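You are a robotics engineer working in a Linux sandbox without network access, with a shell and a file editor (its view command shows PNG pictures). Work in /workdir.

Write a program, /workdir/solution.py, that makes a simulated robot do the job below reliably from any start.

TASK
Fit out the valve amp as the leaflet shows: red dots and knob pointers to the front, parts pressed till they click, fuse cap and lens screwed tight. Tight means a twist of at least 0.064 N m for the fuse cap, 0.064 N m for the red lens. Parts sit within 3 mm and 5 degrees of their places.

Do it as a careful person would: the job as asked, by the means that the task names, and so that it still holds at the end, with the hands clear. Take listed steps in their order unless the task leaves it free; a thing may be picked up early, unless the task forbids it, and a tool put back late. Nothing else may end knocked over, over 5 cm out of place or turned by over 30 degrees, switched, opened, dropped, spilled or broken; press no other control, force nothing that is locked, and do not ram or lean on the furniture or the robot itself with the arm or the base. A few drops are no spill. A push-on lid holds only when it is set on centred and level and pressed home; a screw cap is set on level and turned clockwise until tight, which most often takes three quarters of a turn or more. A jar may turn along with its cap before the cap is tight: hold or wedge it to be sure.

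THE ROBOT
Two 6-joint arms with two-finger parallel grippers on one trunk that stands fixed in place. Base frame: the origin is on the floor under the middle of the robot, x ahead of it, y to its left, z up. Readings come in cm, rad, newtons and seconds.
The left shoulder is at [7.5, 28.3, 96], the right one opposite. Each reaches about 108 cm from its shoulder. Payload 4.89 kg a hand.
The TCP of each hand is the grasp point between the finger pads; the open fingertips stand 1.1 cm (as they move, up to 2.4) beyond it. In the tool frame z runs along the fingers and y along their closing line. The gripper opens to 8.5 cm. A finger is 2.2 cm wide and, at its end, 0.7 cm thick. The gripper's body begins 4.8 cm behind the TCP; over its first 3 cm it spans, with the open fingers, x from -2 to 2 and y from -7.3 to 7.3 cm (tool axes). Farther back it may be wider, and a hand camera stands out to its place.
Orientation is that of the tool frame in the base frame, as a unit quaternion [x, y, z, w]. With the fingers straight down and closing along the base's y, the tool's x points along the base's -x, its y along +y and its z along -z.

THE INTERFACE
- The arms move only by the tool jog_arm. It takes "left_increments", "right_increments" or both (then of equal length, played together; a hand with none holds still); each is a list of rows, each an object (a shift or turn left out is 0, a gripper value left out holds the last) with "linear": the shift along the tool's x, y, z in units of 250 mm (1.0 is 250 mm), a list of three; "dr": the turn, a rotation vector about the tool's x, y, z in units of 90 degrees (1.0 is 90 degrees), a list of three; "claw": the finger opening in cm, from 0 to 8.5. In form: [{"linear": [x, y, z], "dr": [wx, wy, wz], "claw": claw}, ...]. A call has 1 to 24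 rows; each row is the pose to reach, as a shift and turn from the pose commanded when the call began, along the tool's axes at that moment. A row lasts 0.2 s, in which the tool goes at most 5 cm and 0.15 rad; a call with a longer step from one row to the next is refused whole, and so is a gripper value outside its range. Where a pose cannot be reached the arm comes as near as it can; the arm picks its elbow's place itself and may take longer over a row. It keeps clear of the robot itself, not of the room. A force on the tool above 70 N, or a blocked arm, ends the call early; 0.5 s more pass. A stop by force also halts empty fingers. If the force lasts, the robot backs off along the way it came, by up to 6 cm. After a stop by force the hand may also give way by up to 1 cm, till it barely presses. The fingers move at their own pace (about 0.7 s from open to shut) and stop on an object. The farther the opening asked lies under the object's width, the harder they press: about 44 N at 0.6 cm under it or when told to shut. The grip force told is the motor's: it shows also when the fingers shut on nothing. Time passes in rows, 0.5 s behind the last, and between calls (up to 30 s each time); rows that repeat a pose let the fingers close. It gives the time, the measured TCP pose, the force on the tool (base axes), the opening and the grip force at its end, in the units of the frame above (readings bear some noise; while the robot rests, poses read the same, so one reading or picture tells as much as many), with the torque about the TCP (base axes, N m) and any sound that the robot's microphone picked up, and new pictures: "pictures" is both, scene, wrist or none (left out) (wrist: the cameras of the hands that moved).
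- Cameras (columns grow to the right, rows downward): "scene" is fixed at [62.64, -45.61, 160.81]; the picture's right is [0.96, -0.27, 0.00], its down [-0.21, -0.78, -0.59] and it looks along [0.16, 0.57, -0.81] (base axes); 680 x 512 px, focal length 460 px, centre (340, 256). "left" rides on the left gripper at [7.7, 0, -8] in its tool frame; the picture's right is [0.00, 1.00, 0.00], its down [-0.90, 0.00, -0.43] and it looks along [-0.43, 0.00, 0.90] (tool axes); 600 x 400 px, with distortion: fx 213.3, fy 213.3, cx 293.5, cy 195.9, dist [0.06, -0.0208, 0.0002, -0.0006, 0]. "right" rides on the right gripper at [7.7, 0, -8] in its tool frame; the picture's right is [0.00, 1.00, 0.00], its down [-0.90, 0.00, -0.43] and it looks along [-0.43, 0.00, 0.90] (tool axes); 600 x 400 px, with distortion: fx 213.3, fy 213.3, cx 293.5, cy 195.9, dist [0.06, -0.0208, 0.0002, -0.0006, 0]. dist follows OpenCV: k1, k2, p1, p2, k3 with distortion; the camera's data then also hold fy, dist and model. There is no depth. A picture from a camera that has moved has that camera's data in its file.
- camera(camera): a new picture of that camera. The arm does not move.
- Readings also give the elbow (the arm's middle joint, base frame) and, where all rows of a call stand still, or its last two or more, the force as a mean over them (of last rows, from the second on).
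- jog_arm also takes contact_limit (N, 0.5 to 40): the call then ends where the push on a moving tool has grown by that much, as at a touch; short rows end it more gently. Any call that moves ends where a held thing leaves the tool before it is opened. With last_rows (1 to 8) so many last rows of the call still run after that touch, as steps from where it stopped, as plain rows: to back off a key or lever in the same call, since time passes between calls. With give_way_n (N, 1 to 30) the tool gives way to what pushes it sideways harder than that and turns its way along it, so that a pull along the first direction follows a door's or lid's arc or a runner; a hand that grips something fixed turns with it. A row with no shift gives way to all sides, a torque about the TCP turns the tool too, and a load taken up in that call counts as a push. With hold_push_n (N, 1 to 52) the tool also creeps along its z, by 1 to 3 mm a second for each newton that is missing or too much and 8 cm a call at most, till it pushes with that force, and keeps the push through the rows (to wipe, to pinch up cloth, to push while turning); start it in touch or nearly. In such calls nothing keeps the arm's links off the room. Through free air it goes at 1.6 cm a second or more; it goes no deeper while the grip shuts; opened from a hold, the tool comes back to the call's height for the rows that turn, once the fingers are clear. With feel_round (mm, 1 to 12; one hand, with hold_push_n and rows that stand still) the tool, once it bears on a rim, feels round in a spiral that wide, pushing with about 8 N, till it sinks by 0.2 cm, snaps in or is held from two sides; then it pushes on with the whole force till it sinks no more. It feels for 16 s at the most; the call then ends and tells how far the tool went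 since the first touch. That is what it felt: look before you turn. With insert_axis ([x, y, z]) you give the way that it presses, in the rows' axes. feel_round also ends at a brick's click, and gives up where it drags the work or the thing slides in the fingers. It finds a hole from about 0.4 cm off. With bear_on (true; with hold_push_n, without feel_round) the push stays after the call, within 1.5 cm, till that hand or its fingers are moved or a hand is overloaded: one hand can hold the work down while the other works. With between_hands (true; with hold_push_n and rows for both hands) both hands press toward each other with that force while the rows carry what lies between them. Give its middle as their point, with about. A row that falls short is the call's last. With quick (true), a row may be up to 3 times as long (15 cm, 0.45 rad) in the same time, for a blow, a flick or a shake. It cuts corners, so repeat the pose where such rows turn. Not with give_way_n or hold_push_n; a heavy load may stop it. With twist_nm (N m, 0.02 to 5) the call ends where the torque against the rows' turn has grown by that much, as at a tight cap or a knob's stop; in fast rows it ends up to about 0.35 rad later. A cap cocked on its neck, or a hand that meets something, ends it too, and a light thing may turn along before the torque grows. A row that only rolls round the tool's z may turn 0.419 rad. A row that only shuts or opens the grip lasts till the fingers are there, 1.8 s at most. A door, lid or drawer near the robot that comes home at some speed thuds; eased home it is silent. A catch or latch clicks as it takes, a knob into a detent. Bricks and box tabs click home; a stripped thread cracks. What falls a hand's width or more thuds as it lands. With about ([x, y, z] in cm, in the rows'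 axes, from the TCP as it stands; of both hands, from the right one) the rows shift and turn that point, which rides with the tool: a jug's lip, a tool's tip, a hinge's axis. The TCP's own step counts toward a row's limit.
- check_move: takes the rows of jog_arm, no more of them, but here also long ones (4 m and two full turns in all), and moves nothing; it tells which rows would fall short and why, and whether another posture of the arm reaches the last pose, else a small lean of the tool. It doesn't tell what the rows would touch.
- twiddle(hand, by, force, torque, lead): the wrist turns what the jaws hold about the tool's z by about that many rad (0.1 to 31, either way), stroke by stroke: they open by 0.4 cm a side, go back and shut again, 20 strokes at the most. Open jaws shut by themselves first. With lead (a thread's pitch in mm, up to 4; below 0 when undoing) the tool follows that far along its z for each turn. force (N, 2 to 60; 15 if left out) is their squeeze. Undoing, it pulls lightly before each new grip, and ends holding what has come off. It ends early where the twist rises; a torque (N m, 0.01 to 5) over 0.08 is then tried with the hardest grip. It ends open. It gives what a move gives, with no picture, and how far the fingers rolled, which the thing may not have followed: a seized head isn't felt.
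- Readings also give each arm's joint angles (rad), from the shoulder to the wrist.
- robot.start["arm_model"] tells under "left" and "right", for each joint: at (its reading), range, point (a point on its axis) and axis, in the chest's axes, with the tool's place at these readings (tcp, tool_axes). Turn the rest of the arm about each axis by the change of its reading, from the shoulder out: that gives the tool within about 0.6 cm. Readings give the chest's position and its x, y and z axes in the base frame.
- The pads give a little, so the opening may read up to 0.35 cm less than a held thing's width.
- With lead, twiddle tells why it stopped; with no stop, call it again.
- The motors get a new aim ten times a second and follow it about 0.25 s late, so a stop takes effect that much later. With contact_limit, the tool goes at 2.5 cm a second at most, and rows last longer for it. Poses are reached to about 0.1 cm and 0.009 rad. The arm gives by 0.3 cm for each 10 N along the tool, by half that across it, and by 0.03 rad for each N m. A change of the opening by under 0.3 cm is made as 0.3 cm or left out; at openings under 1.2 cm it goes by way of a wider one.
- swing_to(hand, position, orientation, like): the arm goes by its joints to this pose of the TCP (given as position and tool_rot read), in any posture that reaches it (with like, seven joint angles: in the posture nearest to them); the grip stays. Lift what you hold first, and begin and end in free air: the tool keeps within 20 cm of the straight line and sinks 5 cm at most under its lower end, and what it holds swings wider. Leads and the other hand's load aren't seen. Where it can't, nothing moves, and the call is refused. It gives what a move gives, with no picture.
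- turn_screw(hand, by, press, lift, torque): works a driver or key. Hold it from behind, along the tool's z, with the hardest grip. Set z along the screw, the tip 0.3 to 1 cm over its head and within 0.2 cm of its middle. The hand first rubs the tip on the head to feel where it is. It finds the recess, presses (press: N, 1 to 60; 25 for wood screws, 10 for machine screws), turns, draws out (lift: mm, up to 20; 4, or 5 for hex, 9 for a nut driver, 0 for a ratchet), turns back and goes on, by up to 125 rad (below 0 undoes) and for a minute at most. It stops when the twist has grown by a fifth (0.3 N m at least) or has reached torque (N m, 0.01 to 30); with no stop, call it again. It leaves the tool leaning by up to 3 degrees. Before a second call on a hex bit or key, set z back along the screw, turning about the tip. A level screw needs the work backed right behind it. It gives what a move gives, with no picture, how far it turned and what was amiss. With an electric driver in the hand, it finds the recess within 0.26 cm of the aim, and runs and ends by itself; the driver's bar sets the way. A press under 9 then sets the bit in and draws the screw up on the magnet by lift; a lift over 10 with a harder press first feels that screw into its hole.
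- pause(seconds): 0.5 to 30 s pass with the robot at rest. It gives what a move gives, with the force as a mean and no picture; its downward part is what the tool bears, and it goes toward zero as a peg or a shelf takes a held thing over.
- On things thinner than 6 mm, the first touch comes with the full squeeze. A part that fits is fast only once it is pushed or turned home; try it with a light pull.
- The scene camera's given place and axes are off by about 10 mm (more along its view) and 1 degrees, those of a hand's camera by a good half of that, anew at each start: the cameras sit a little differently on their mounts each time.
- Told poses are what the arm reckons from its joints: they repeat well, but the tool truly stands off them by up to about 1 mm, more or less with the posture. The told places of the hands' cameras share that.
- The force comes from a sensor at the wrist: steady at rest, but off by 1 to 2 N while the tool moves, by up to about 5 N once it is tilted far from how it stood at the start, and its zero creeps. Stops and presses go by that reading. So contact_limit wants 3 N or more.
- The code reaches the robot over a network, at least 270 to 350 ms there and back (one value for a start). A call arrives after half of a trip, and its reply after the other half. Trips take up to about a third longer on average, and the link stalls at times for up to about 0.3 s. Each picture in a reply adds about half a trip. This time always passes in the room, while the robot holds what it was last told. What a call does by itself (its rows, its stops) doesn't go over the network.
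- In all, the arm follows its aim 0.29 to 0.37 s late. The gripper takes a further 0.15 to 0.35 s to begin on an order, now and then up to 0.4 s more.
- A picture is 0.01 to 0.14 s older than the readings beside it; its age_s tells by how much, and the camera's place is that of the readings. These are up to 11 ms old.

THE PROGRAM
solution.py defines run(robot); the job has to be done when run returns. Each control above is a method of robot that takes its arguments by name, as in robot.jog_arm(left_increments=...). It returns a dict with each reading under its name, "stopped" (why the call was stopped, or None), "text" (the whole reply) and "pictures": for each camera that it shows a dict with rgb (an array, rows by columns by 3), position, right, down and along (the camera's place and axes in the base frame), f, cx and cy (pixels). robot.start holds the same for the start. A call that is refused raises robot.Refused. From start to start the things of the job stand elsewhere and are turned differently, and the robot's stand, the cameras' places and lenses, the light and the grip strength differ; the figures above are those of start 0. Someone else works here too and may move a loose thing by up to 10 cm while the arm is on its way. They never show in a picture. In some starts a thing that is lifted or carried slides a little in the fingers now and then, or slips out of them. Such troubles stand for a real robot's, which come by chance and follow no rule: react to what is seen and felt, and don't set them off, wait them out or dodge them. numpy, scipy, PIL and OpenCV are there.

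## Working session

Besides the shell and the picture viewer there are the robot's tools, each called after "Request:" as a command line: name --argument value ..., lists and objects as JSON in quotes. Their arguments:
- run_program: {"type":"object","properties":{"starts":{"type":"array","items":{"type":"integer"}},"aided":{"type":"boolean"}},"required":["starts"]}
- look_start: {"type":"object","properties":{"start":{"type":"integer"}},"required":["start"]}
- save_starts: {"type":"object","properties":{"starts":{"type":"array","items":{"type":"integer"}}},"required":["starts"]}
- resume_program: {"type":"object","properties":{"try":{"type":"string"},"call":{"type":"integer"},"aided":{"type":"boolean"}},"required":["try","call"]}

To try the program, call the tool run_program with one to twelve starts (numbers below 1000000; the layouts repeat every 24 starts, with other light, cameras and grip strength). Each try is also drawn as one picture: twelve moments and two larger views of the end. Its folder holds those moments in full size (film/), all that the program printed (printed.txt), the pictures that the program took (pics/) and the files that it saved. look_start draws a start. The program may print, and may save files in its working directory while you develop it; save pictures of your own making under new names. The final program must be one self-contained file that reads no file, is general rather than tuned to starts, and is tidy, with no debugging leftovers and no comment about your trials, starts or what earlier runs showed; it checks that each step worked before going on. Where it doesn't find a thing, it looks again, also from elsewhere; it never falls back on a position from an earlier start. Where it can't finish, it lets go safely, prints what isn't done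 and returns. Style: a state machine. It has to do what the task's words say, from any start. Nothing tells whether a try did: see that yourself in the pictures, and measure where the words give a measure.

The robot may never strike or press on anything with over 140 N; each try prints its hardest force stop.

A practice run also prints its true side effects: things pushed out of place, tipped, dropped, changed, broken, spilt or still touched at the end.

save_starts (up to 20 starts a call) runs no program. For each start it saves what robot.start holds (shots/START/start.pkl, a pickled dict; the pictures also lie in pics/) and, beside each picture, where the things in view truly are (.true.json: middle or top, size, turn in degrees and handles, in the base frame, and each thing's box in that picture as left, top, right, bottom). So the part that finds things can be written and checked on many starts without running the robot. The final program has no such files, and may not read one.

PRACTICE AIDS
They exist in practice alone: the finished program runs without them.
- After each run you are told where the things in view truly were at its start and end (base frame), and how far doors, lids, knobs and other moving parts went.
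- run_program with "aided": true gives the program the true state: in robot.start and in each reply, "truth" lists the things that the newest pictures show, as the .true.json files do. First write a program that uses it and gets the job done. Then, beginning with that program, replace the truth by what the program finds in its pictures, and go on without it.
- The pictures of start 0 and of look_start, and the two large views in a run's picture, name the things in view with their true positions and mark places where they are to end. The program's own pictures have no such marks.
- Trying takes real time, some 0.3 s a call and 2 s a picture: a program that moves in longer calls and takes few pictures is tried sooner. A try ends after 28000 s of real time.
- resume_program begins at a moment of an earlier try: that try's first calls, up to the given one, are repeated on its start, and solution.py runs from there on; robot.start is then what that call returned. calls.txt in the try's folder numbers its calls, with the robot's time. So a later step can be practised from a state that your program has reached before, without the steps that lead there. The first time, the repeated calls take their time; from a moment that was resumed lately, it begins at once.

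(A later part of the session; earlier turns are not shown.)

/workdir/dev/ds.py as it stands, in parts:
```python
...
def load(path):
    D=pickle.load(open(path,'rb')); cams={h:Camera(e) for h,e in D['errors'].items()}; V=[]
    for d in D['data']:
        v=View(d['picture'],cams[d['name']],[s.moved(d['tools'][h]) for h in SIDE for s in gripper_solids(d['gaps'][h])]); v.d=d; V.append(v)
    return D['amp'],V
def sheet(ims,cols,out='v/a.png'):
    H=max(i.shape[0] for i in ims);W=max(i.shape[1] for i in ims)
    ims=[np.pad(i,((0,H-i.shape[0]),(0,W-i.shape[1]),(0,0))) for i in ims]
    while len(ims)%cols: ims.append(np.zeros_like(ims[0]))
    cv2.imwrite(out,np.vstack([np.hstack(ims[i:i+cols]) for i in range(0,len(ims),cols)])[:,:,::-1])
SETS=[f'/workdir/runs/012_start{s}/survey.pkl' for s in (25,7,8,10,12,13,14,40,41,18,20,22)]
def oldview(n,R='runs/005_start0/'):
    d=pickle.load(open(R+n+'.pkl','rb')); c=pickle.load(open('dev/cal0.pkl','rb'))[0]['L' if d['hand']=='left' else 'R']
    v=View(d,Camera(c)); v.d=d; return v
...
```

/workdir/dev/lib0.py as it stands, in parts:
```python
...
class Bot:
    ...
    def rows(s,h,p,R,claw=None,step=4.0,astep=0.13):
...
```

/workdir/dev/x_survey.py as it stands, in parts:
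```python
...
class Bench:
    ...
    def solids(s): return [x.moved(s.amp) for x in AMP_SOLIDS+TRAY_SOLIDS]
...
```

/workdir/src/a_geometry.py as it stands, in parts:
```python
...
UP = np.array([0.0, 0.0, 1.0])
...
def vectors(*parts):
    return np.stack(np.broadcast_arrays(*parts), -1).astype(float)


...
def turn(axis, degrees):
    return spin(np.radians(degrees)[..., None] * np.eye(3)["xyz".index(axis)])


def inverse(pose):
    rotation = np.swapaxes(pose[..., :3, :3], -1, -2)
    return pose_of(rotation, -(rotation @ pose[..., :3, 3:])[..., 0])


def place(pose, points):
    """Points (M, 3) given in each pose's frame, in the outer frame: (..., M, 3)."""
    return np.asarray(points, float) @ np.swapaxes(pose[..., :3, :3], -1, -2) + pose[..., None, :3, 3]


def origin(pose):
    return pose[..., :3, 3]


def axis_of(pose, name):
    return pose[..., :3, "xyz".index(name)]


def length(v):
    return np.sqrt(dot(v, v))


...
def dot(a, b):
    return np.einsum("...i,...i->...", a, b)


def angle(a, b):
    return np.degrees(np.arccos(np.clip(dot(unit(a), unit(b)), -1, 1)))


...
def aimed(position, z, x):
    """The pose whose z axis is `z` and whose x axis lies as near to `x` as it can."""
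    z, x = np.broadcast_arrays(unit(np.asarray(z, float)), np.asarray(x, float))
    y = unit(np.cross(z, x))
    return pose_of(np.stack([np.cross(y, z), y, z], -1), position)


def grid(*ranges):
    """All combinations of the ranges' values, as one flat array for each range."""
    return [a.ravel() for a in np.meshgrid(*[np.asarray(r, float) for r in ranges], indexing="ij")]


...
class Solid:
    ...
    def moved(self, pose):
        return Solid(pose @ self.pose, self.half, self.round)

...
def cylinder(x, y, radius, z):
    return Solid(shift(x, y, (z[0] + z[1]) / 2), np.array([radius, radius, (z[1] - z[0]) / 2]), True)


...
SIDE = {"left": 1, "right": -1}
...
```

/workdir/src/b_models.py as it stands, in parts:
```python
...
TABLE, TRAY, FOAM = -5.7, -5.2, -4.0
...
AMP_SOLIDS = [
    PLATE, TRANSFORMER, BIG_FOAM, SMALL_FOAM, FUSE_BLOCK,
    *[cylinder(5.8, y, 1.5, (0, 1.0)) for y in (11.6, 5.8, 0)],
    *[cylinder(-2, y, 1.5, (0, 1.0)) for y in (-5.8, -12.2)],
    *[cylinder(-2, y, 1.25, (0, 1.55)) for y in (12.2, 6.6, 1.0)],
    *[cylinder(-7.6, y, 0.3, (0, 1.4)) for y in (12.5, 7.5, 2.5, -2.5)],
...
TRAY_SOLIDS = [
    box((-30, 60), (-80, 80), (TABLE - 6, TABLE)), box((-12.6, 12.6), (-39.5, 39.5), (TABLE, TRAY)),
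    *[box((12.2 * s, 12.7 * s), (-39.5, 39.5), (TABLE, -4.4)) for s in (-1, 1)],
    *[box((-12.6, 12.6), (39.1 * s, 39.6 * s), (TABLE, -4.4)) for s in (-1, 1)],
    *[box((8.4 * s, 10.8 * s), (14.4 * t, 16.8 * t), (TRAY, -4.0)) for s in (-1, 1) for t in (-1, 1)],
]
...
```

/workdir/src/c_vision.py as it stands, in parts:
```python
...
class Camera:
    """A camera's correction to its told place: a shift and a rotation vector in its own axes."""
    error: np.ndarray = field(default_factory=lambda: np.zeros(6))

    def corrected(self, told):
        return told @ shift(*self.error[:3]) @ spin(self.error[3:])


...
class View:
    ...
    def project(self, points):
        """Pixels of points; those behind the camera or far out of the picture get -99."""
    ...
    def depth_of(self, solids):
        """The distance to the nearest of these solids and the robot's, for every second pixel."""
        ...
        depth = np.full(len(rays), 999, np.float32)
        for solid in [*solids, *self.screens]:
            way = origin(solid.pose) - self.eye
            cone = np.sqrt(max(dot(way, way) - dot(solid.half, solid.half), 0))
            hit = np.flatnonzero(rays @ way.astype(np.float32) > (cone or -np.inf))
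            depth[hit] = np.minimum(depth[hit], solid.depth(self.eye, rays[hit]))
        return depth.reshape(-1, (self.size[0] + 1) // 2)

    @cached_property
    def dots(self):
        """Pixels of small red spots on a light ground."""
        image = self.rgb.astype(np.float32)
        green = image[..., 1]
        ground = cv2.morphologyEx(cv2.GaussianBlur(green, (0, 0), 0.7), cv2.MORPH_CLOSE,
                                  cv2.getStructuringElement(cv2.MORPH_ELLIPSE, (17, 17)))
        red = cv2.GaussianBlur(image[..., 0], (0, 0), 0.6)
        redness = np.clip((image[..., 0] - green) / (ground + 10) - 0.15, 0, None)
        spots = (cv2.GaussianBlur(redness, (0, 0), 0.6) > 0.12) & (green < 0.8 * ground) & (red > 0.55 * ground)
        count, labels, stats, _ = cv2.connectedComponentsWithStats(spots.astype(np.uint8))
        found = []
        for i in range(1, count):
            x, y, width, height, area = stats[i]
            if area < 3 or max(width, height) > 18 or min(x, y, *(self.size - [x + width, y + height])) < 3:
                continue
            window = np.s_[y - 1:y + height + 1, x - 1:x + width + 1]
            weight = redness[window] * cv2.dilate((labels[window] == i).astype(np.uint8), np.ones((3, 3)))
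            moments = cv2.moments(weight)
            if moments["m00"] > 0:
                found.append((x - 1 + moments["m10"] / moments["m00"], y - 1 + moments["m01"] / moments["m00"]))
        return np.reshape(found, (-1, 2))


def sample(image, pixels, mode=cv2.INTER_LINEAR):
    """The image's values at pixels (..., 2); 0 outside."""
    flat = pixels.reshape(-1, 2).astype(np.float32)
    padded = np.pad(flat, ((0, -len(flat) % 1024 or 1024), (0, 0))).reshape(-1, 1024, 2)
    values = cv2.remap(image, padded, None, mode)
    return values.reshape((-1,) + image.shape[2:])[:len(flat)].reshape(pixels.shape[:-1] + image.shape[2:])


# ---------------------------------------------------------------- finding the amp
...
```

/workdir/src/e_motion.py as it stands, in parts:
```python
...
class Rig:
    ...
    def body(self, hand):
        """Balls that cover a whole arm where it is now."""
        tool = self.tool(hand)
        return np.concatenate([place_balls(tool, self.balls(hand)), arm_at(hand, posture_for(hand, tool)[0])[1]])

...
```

View /workdir/v/a.png

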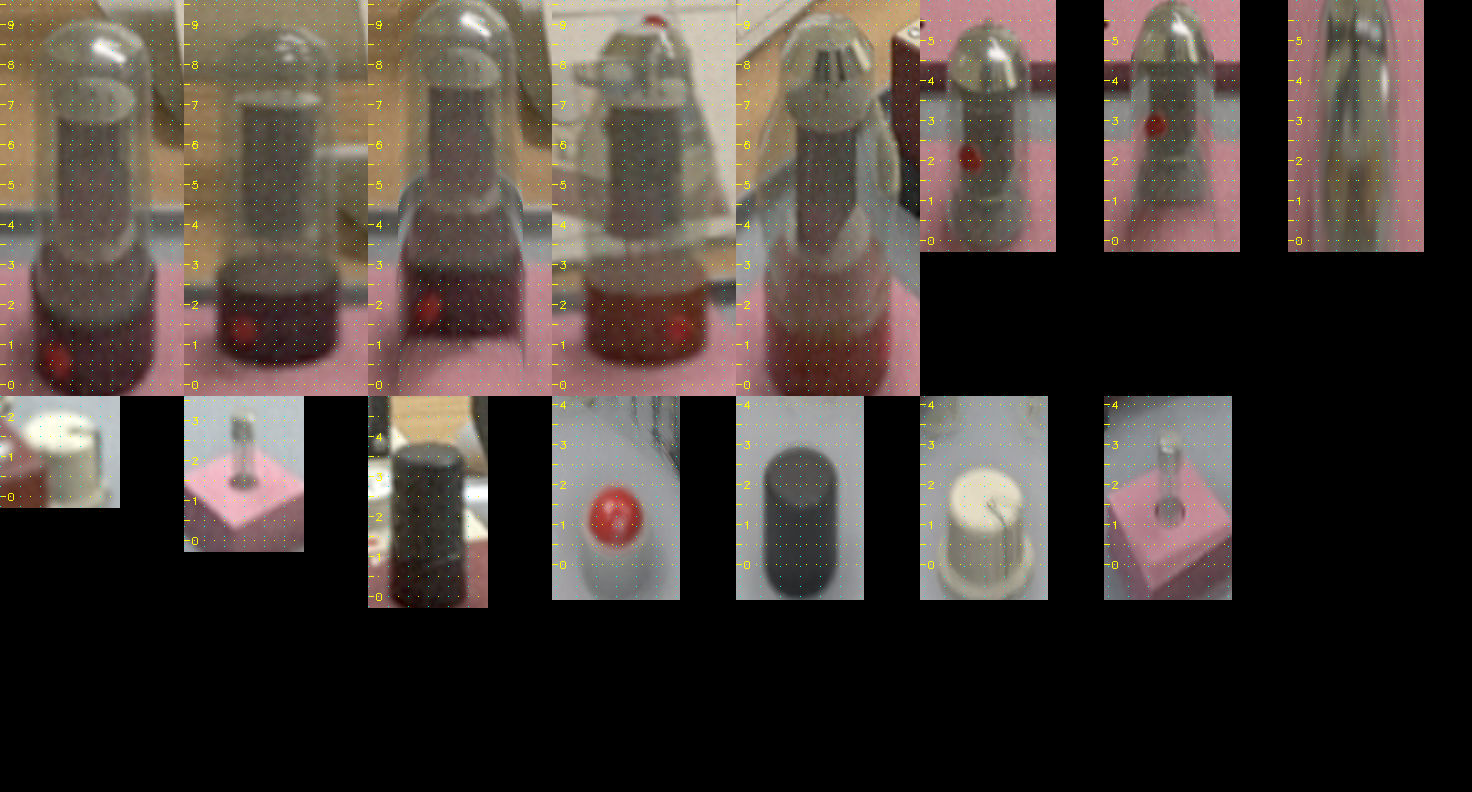

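```bash
cd /workdir; cat >> src/b_models.py <<'E'


# ---------------------------------------------------------------- the parts

class Look:
    """Samples of how a round part looks, in a frame on its axis whose x points at the camera.

    A sample is a point, a vector and two normals; it shows if either normal faces the camera. For
    an edge the vector is its stretch of that edge, for a patch of colour its normal times its area.
    A dome's samples are offsets from its middle, in a frame that is tipped up towards the camera."""

    def __init__(self):
        self.rows = []

    def add(self, points, vector, normal, other, paint, dome=np.nan):
        for row in zip(*np.broadcast_arrays(points, vector, normal, other)):
            self.rows.append((np.array(row), paint, dome))
        return self

    def wall(self, z, radius, paint=None, sides=True):
        """A cylinder's or cone's wall from z[0] to z[1]."""
        count = int(np.clip(round((z[1] - z[0]) / 0.7), 1, 6))
        share = (np.arange(count) + 0.5) / count
        low, high = np.broadcast_to(radius, 2)
        heights, radii, step = z[0] + share * (z[1] - z[0]), low + share * (high - low), (z[1] - z[0]) / count
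        for side in (-1, 1) if sides else ():
            self.add(vectors(0, side * radii, heights), [0, side * (high - low) / count, step], UP, -UP, "edge")
        for out in outward([-42, 0, 42]) if paint else ():
            self.add(radii[:, None] * out + heights[:, None] * UP, 0.8 * out * step * low, out, out, paint)
        return self

    def ring(self, z, radius, face=0, front=True):
        """A circular edge; its far half shows only across an end face, whose normal is `face` along z."""
        count = 12 if radius > 1 else 8
        out = outward((np.arange(count) + 0.5) * 360 / count)
        out = out if face else out[out[:, 0] > 0]
        return self.add(radius * out + z * UP, np.cross(UP, out) * radius * 6.28 / count,
                        out if front else face * UP, face * UP if face else out, "edge")

    def end(self, z, radius, face, paint, area=None):
        """A patch of colour on an end face, sampled at this radius."""
        return self.add(radius * outward([45, 135, 225, 315]) + z * UP, face * UP * (area or 2 * radius ** 2),
                        face * UP, face * UP, paint)

    def dome(self, z, radius, paint):
        x, y, _ = outward(np.arange(-75, 76, 30)).T
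        self.add(radius * vectors(0, y, x), 0.52 * radius * vectors(0, x, -y), [1, 0, 0], [1, 0, 0], "edge", z)
        inside = 0.45 * radius * vectors(0, [-1, 0, 1], [0.3, 1, 0.3])
        return self.add(inside, [0.5 * radius ** 2, 0, 0], [1, 0, 0], [1, 0, 0], paint, z)

    @cached_property
    def table(self):
        samples, paints, domes = zip(*self.rows)
        return np.array(samples, np.float32), np.array(paints), np.array(domes, np.float32)


def outward(degrees):
    return vectors(np.cos(np.radians(degrees)), np.sin(np.radians(degrees)), 0)


@dataclass(eq=False)
class Kind:
    """A kind of part. `body` is where it may be gripped; `mark` is the radius and height of its dot."""
    name: str
    height: float
    radius: float
    body: tuple
    look: Look
    seats: list
    mark: tuple = None
    holes: list = ()

    @cached_property
    def solid(self):
        return cylinder(0, 0, self.radius, (0, self.height))

    @cached_property
    def balls(self):
        small = min(0.45, self.radius)
        rims = [(*(self.radius - small) * out[:2], z, small) for out in outward(np.arange(0, 360, 60))
                for z in (self.body[0] + small, self.height - small)]
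        core = min(self.radius, self.height / 2)
        return np.array(rims + [(0, 0, small, small)]
                        + [(0, 0, z, core) for z in np.linspace(core, self.height - core, int(self.height / 1.5) + 1)])


def octal_valve(base, glass):
    look = Look().wall((1.05, 2.8), 1.58, base).ring(1.05, 1.58, -1).ring(2.8, 1.58)
    look.wall((3.9, 6.9), 0.9, "glass").ring(7.1, 1.0, 1)
    for (z0, r0), (z1, r1) in zip(glass, glass[1:]):
        look.wall((z0, z1), (r0, r1))
    return look.dome(*glass[-1], "glass")


POWER_VALVE = Kind("power valve", 9.0, 1.5, (1.05, 7.9), octal_valve("black", [(2.9, 1.45), (7.55, 1.45)]),
                   [(5.8, 11.6, 0.1), (5.8, 5.8, 0.1)], (1.58, 1.85), [(7, 35, -5.0), (7, 28.5, -5.0)])
RECTIFIER = Kind("rectifier", 9.0, 1.78, (1.05, 7.9),
                 octal_valve("brown", [(2.9, 1.4), (5.2, 1.8), (7.0, 1.3), (7.75, 1.25)]),
                 [(5.8, 0, 0.1)], (1.58, 1.85), [(7, 22, -5.0)])
CAPACITOR = Kind("capacitor", 7.0, 1.6, (0.95, 7.0),
                 Look().wall((0.95, 2.7), 1.6, "black").wall((2.7, 7.0), 1.6, "can").ring(0.95, 1.6, -1)
                 .ring(2.7, 1.6).ring(7.0, 1.6, 1).end(7.0, 0.9, 1, "metal").end(0.95, 1.25, -1, "black", 1),
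                 [(-2, -5.8, 0.1), (-2, -12.2, 0.1)], (1.6, 1.85), [(0, 25, -5.0), (0, 32, -5.0)])
SMALL_VALVE = Kind("small valve", 5.5, 1.05, (0.75, 4.7),
                   Look().wall((0.8, 4.3), 1.05).ring(0.75, 1.05, -1).wall((1.7, 3.9), 0.63, "glass")
                   .ring(4.35, 1.03).dome(4.3, 1.05, "glass"),
                   [(-2, y, 0.15) for y in (12.2, 6.6, 1.0)], (1.05, 2.85), [(-8, y, -4.9) for y in (22.5, 28.5, 34.5)])
SHIELD = Kind("shield", 5.8, 1.45, (0, 5.8),
              Look().wall((0, 5.8), 1.45, "metal").wall((0.5, 5.3), 0.7).ring(0, 1.45, -1).ring(5.8, 1.42, 1)
              .ring(5.8, 0.55, 1, front=False).end(5.8, 1.0, 1, "metal", 1.2),
              [(-2, y, 0.2) for y in (12.2, 6.6, 1.0)])
KNOB = Kind("knob", 1.7, 1.0, (0, 1.7),
            Look().wall((0.25, 1.7), (0.98, 0.9), "cream").ring(0.1, 1.18, -1).ring(1.7, 0.9, 1)
            .end(1.7, 0.55, 1, "cream").end(0, 0.8, -1, "cream", 0.8),
            [(-7.6, y, 0.25) for y in (12.5, 7.5, 2.5, -2.5)], (0.9, 1.7))
FUSE = Kind("fuse", 3.2, 0.3, (0, 3.2),
            Look().wall((0, 0.65), 0.3, "metal").wall((0.65, 2.55), 0.3).wall((2.55, 3.2), 0.3, "metal")
            .ring(0, 0.3, -1).ring(0.65, 0.3).ring(2.55, 0.3).ring(3.2, 0.3, 1).end(3.2, 0.1, 1, "metal", 0.07),
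            [(-7.6, -13, 0)], holes=[(-8.5, -21, TRAY)])
FUSE_CAP = Kind("fuse cap", 2.3, 0.94, (0, 2.3),
                Look().wall((0, 2.3), 0.93, "black").ring(0, 0.93, -1).ring(2.3, 0.93, 1)
                .ring(0, 0.6, -1, front=False).end(2.3, 0.55, 1, "black").end(0, 0.55, -1, "black"),
                [(-7.6, -13, 1.2)])
LENS = Kind("lens", 1.55, 0.9, (0, 1.0),
            Look().wall((0, 0.9), 0.88, "metal").ring(0, 0.88, -1).ring(0.9, 0.88, 1).ring(0.95, 0.7)
            .dome(0.87, 0.68, "red").end(1.3, 0.25, 1, "red", 0.4),
            [(-7.6, -7.6, 0.3)])
E
cat >> src/c_vision.py <<'E'


# ---------------------------------------------------------------- fitting shapes to pictures

class Evidence:
    """A view's edges and colours, for judging where a part may be among the known solids."""

    def __init__(self, view, solids):
        self.view, self.maps = view, {}
        self.depth = view.depth_of(solids)

    def map(self, paint, blur):
        if (paint, blur) not in self.maps:
            image = self.view.edges if paint == "edge" else self.view.likeness(paint)
            if blur:
                image = cv2.GaussianBlur(image, (0, 0), blur) * (np.hypot(1, blur / 1.1) if paint == "edge" else 1)
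            self.maps[paint, blur] = image.astype(np.float32)
        return self.maps[paint, blur]

    def shows(self, points, pixels=None):
        pixels = self.view.project(points) if pixels is None else pixels
        return sample(self.depth, pixels / 2, cv2.INTER_NEAREST) > length(points - self.view.eye) - 0.3

    def weigh(self, kind, poses, blur):
        """For each pose: the edge evidence and its weight, the colour evidence and its weight."""
        view = self.view
        points, stretch, facing, paints = kind.samples(poses, view.eye)
        pixels = view.project(points)
        seen = facing & self.shows(points, pixels)
        sums = np.zeros((4, len(poses)), np.float32)
        for paint in set(paints):
            these = paints == paint
            found = sample(self.map(paint, blur), pixels[:, these])
            if paint == "edge":
                x, y = np.moveaxis(view.project(points[:, these] + 0.1 * stretch[:, these]) - pixels[:, these], -1, 0)
                square = x * x + y * y + 1e-9
                found = np.clip((found[..., 0] * (y * y - x * x) - found[..., 1] * 2 * x * y) / square, -0.5, 1)
                weight, row = np.minimum(10 * np.sqrt(square), 30) * seen[:, these], 0
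            else:
                way = view.eye.astype(np.float32) - points[:, these]
                area = np.maximum(dot(way, stretch[:, these]), 0) * view.lens[0] / dot(way, way)
                weight, row = area * seen[:, these], 2
            sums[row:row + 2] += (found * weight).sum(1), weight.sum(1)
        return sums
E
python3 - <<'E'
s=open('src/b_models.py').read()
s=s.replace('''

def octal_valve''','''
    def samples(self, poses, eye):
        """Points, vectors, visibility and paints of its look at these poses, seen from `eye`."""
        table, paints, domes = self.look.table
        frames = aimed(origin(poses), axis_of(poses, "z"), eye - origin(poses)).astype(np.float32)
        seen_from = place(inverse(frames), eye[None]).astype(np.float32)
        local = np.repeat(table[None], len(poses), 0)
        round_ = ~np.isnan(domes)
        if round_.any():
            middle = np.float32(domes[round_][0] * UP)
            tip = turn("y", angle(seen_from[:, 0] - middle, UP) - 90)[:, None, :3, :3]
            local[:, round_] = local[:, round_] @ np.swapaxes(tip, -1, -2)
            local[:, round_, 0] += middle
        way = seen_from - local[:, :, 0]
        facing = (dot(way, local[:, :, 2]) > 0) | (dot(way, local[:, :, 3]) > 0)
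        axes = np.swapaxes(frames[:, :3, :3], -1, -2)
        return local[:, :, 0] @ axes + origin(frames)[:, None], local[:, :, 1] @ axes, facing, paints


def octal_valve''')
open('src/b_models.py','w').write(s)
s=open('src/c_vision.py').read()
s=s.replace('''

def sample(image''','''
    @cached_property
    def edges(self):
        """Edge strength from 0 to 1, as a vector at twice the angle of the gradient."""
        image = np.log(cv2.GaussianBlur(self.rgb.astype(np.float32), (0, 0), 0.8) + 20)
        grey = image.mean(2, keepdims=True)
        image = grey + 1.5 * (image - grey)
        x, y = cv2.Sobel(image, -1, 1, 0, scale=1 / 8), cv2.Sobel(image, -1, 0, 1, scale=1 / 8)
        doubled = np.dstack([(x * x - y * y).mean(2), 2 * (x * y).mean(2)])
        strength = np.sqrt(length(doubled)) + 1e-6
        peak = cv2.GaussianBlur(cv2.dilate(strength, np.ones((3, 3))), (0, 0), 0.7)
        noise = 0.008 + 1.5 * np.median(strength)
        return doubled * ((strength / peak) ** 2 / (strength ** 2 + noise ** 2))[..., None]

    @cached_property
    def tones(self):
        """Lightness, redness and yellowness, as logarithms relative to the tray's grey."""
        red, green, blue = cv2.split(np.log((cv2.GaussianBlur(self.rgb.astype(np.float32), (0, 0), 0.8) + 6)
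                                            / (self.camera.grey + 6)))
        return np.dstack([(red + green + blue) / 3, red - green, green - blue]).astype(np.float32)

    def likeness(self, paint):
        """How well each pixel fits the paint, from -1 to 1."""
        fits = []
        for limits in PAINTS[paint]:
            low, high = np.array(limits, np.float32).T
            outside = np.maximum(np.maximum(low - self.tones, self.tones - high), 0) / np.float32([0.25, 0.07, 0.07])
            fits.append(2 * np.exp(-dot(outside, outside)) - 1)
        return np.max(fits, 0)


def sample(image''').replace('''    """A camera's correction to its told place: a shift and a rotation vector in its own axes."""
    error: np.ndarray = field(default_factory=lambda: np.zeros(6))
''','''    """A camera's error of place (a shift and a rotation vector in its axes) and how it sees the tray."""
    error: np.ndarray = field(default_factory=lambda: np.zeros(6))
    grey: np.ndarray = field(default_factory=lambda: np.full(3, 120.0))
''')
s=s.replace('''

# ---------------------------------------------------------------- fitting shapes''','''

def tray_grey(views, amp, solids):
    """The tray's colour in these views of one camera."""
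    floor = place(amp, vectors(*grid(np.arange(-11, 12), np.arange(-32, 39)), TRAY + 0.05))
    colours = np.concatenate([sample(view.rgb, view.project(floor))[Evidence(view, solids).shows(floor)]
                              for view in views])
    return np.median(colours, 0) if len(colours) > 50 else Camera().grey


# ---------------------------------------------------------------- fitting shapes''')
open('src/c_vision.py','w').write(s)
E
cat >> dev/ds.py <<'E'
KINDS={'black power valve':POWER_VALVE,'brown rectifier valve':RECTIFIER,'can capacitor':CAPACITOR,'small valve':SMALL_VALVE,'valve shield':SHIELD,'cream knob':KNOB,'mains fuse':FUSE,'fuse cap':FUSE_CAP,'red lens':LENS}
def statics(amp): return [s.moved(amp) for s in AMP_SOLIDS+TRAY_SOLIDS]
def loadg(f):
    amp,V=load(f)
    for h in SIDE:
        W=[v for v in V[:19] if v.d['name']==h]; W[0].camera.grey=tray_grey(W,amp,statics(amp))
    return amp,V
E
cat > /tmp/t.py <<'E'
exec(open('dev/ds.py').read())
np.set_printoptions(precision=2,suppress=True,linewidth=170)
for f in SETS:
    amp,V=loadg(f); g=np.array([tray_grey([v],amp,statics(amp)) for v in V[:16]])
    print(f[-18:-11],V[0].camera.grey,V[9].camera.grey,g[:,1].astype(int))
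E
python3 /tmp/t.py
```

```text
start25 [145. 138. 132.] [143. 145. 144.] [161 147 127 139 125 126 140 134 144  92 141 149 161 145 119 142]
_start7 [ 99. 101. 100.] [137. 142. 140.] [119 130  72  92  96  96 100  95 151  95 133 166 143 123 144 139]
_start8 [104.  102.5 101. ] [120. 124. 126.] [105 117  91 104 102 106 109  98 106 120 122 137 134 118 120 116]
start10 [122. 124. 123.] [149. 160. 158.] [138 154  97 130 119 112 119 121 147 121 149 169 160 153 148 157]
start12 [110. 107. 106.] [121. 122. 125.] [113 134  86 105  98 112 107 111 120 100 132 140 124 115 115 113]
start13 [101. 101. 106.] [143. 140. 142.] [125 142  89  90  86 100 103 102 138 120 120 141 160 138 127 134]
start14 [103. 102. 103.] [118. 121. 122.] [119 118  86 100  94 108  96  95 117  78 123 130 122 121 104 110]
start40 [129. 132. 130.] [129. 132. 130.] [167 124 155 177 142 115 127 140 126  92  92 125 120  73  94 105]
start41 [120. 129. 139.] [150. 154. 161.] [174 151 110 122 119 133 116 110 128  92 139 166 159 169 168 152]
start18 [100.  94.  97.] [129. 131. 134.] [104 123 120  92  92  96 103  82 129  99 117 140 131 124 117 123]
start20 [132. 125. 122.] [151. 155. 155.] [138 125 120 127 115 129 122 123 164 120 120 168 159 149 145 141]
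start22 [ 97.  97. 101.] [109. 114. 119.] [122 104  94  91  86  87  88  91  98 120 120 121 125 118 104 100]
```

```bash
cd /workdir; python3 - <<'E'
exec(open('dev/ds.py').read())
def plane(v,o,a,b,na,nb,res=.03):
    A,B=np.meshgrid(np.arange(-na,na,res),np.arange(nb,-nb,-res))
    im=sample(v.rgb,v.project(np.array(o)+A[...,None]*np.array(a)+B[...,None]*np.array(b)),cv2.INTER_CUBIC)
    im=np.ascontiguousarray((255*(im/255.)**.6).astype(np.uint8))
    for x in range(-int(na),int(na)+1): im[::8,int((x+na)/res)%im.shape[1]]=(0,255,255)
    for y in range(-int(nb),int(nb)+1): im[int((nb-y)/res)%im.shape[0],::8]=(0,255,255)
    return im
ims=[]
for n in ('cage0','cage1','cage2'):
    v=oldview(n); print(v.eye.round(1))
    ims+=[cv2.resize(v.rgb[::-1,::-1],None,fx=.95,fy=.95),plane(v,(81.5,-27.5,84.5),(1,0,0),(0,1,0),10.5,4),plane(v,(81.5,-27.5+2.6*np.sign(v.eye[1]+27.5),79.5),(1,0,0),(0,0,1),10.5,5.6)]
sheet(ims,3)
E
```

```text
[ 70.4 -27.2  99.5]
[ 80.2 -42.4  91.5]
[ 54.6 -27.4  87. ]
```

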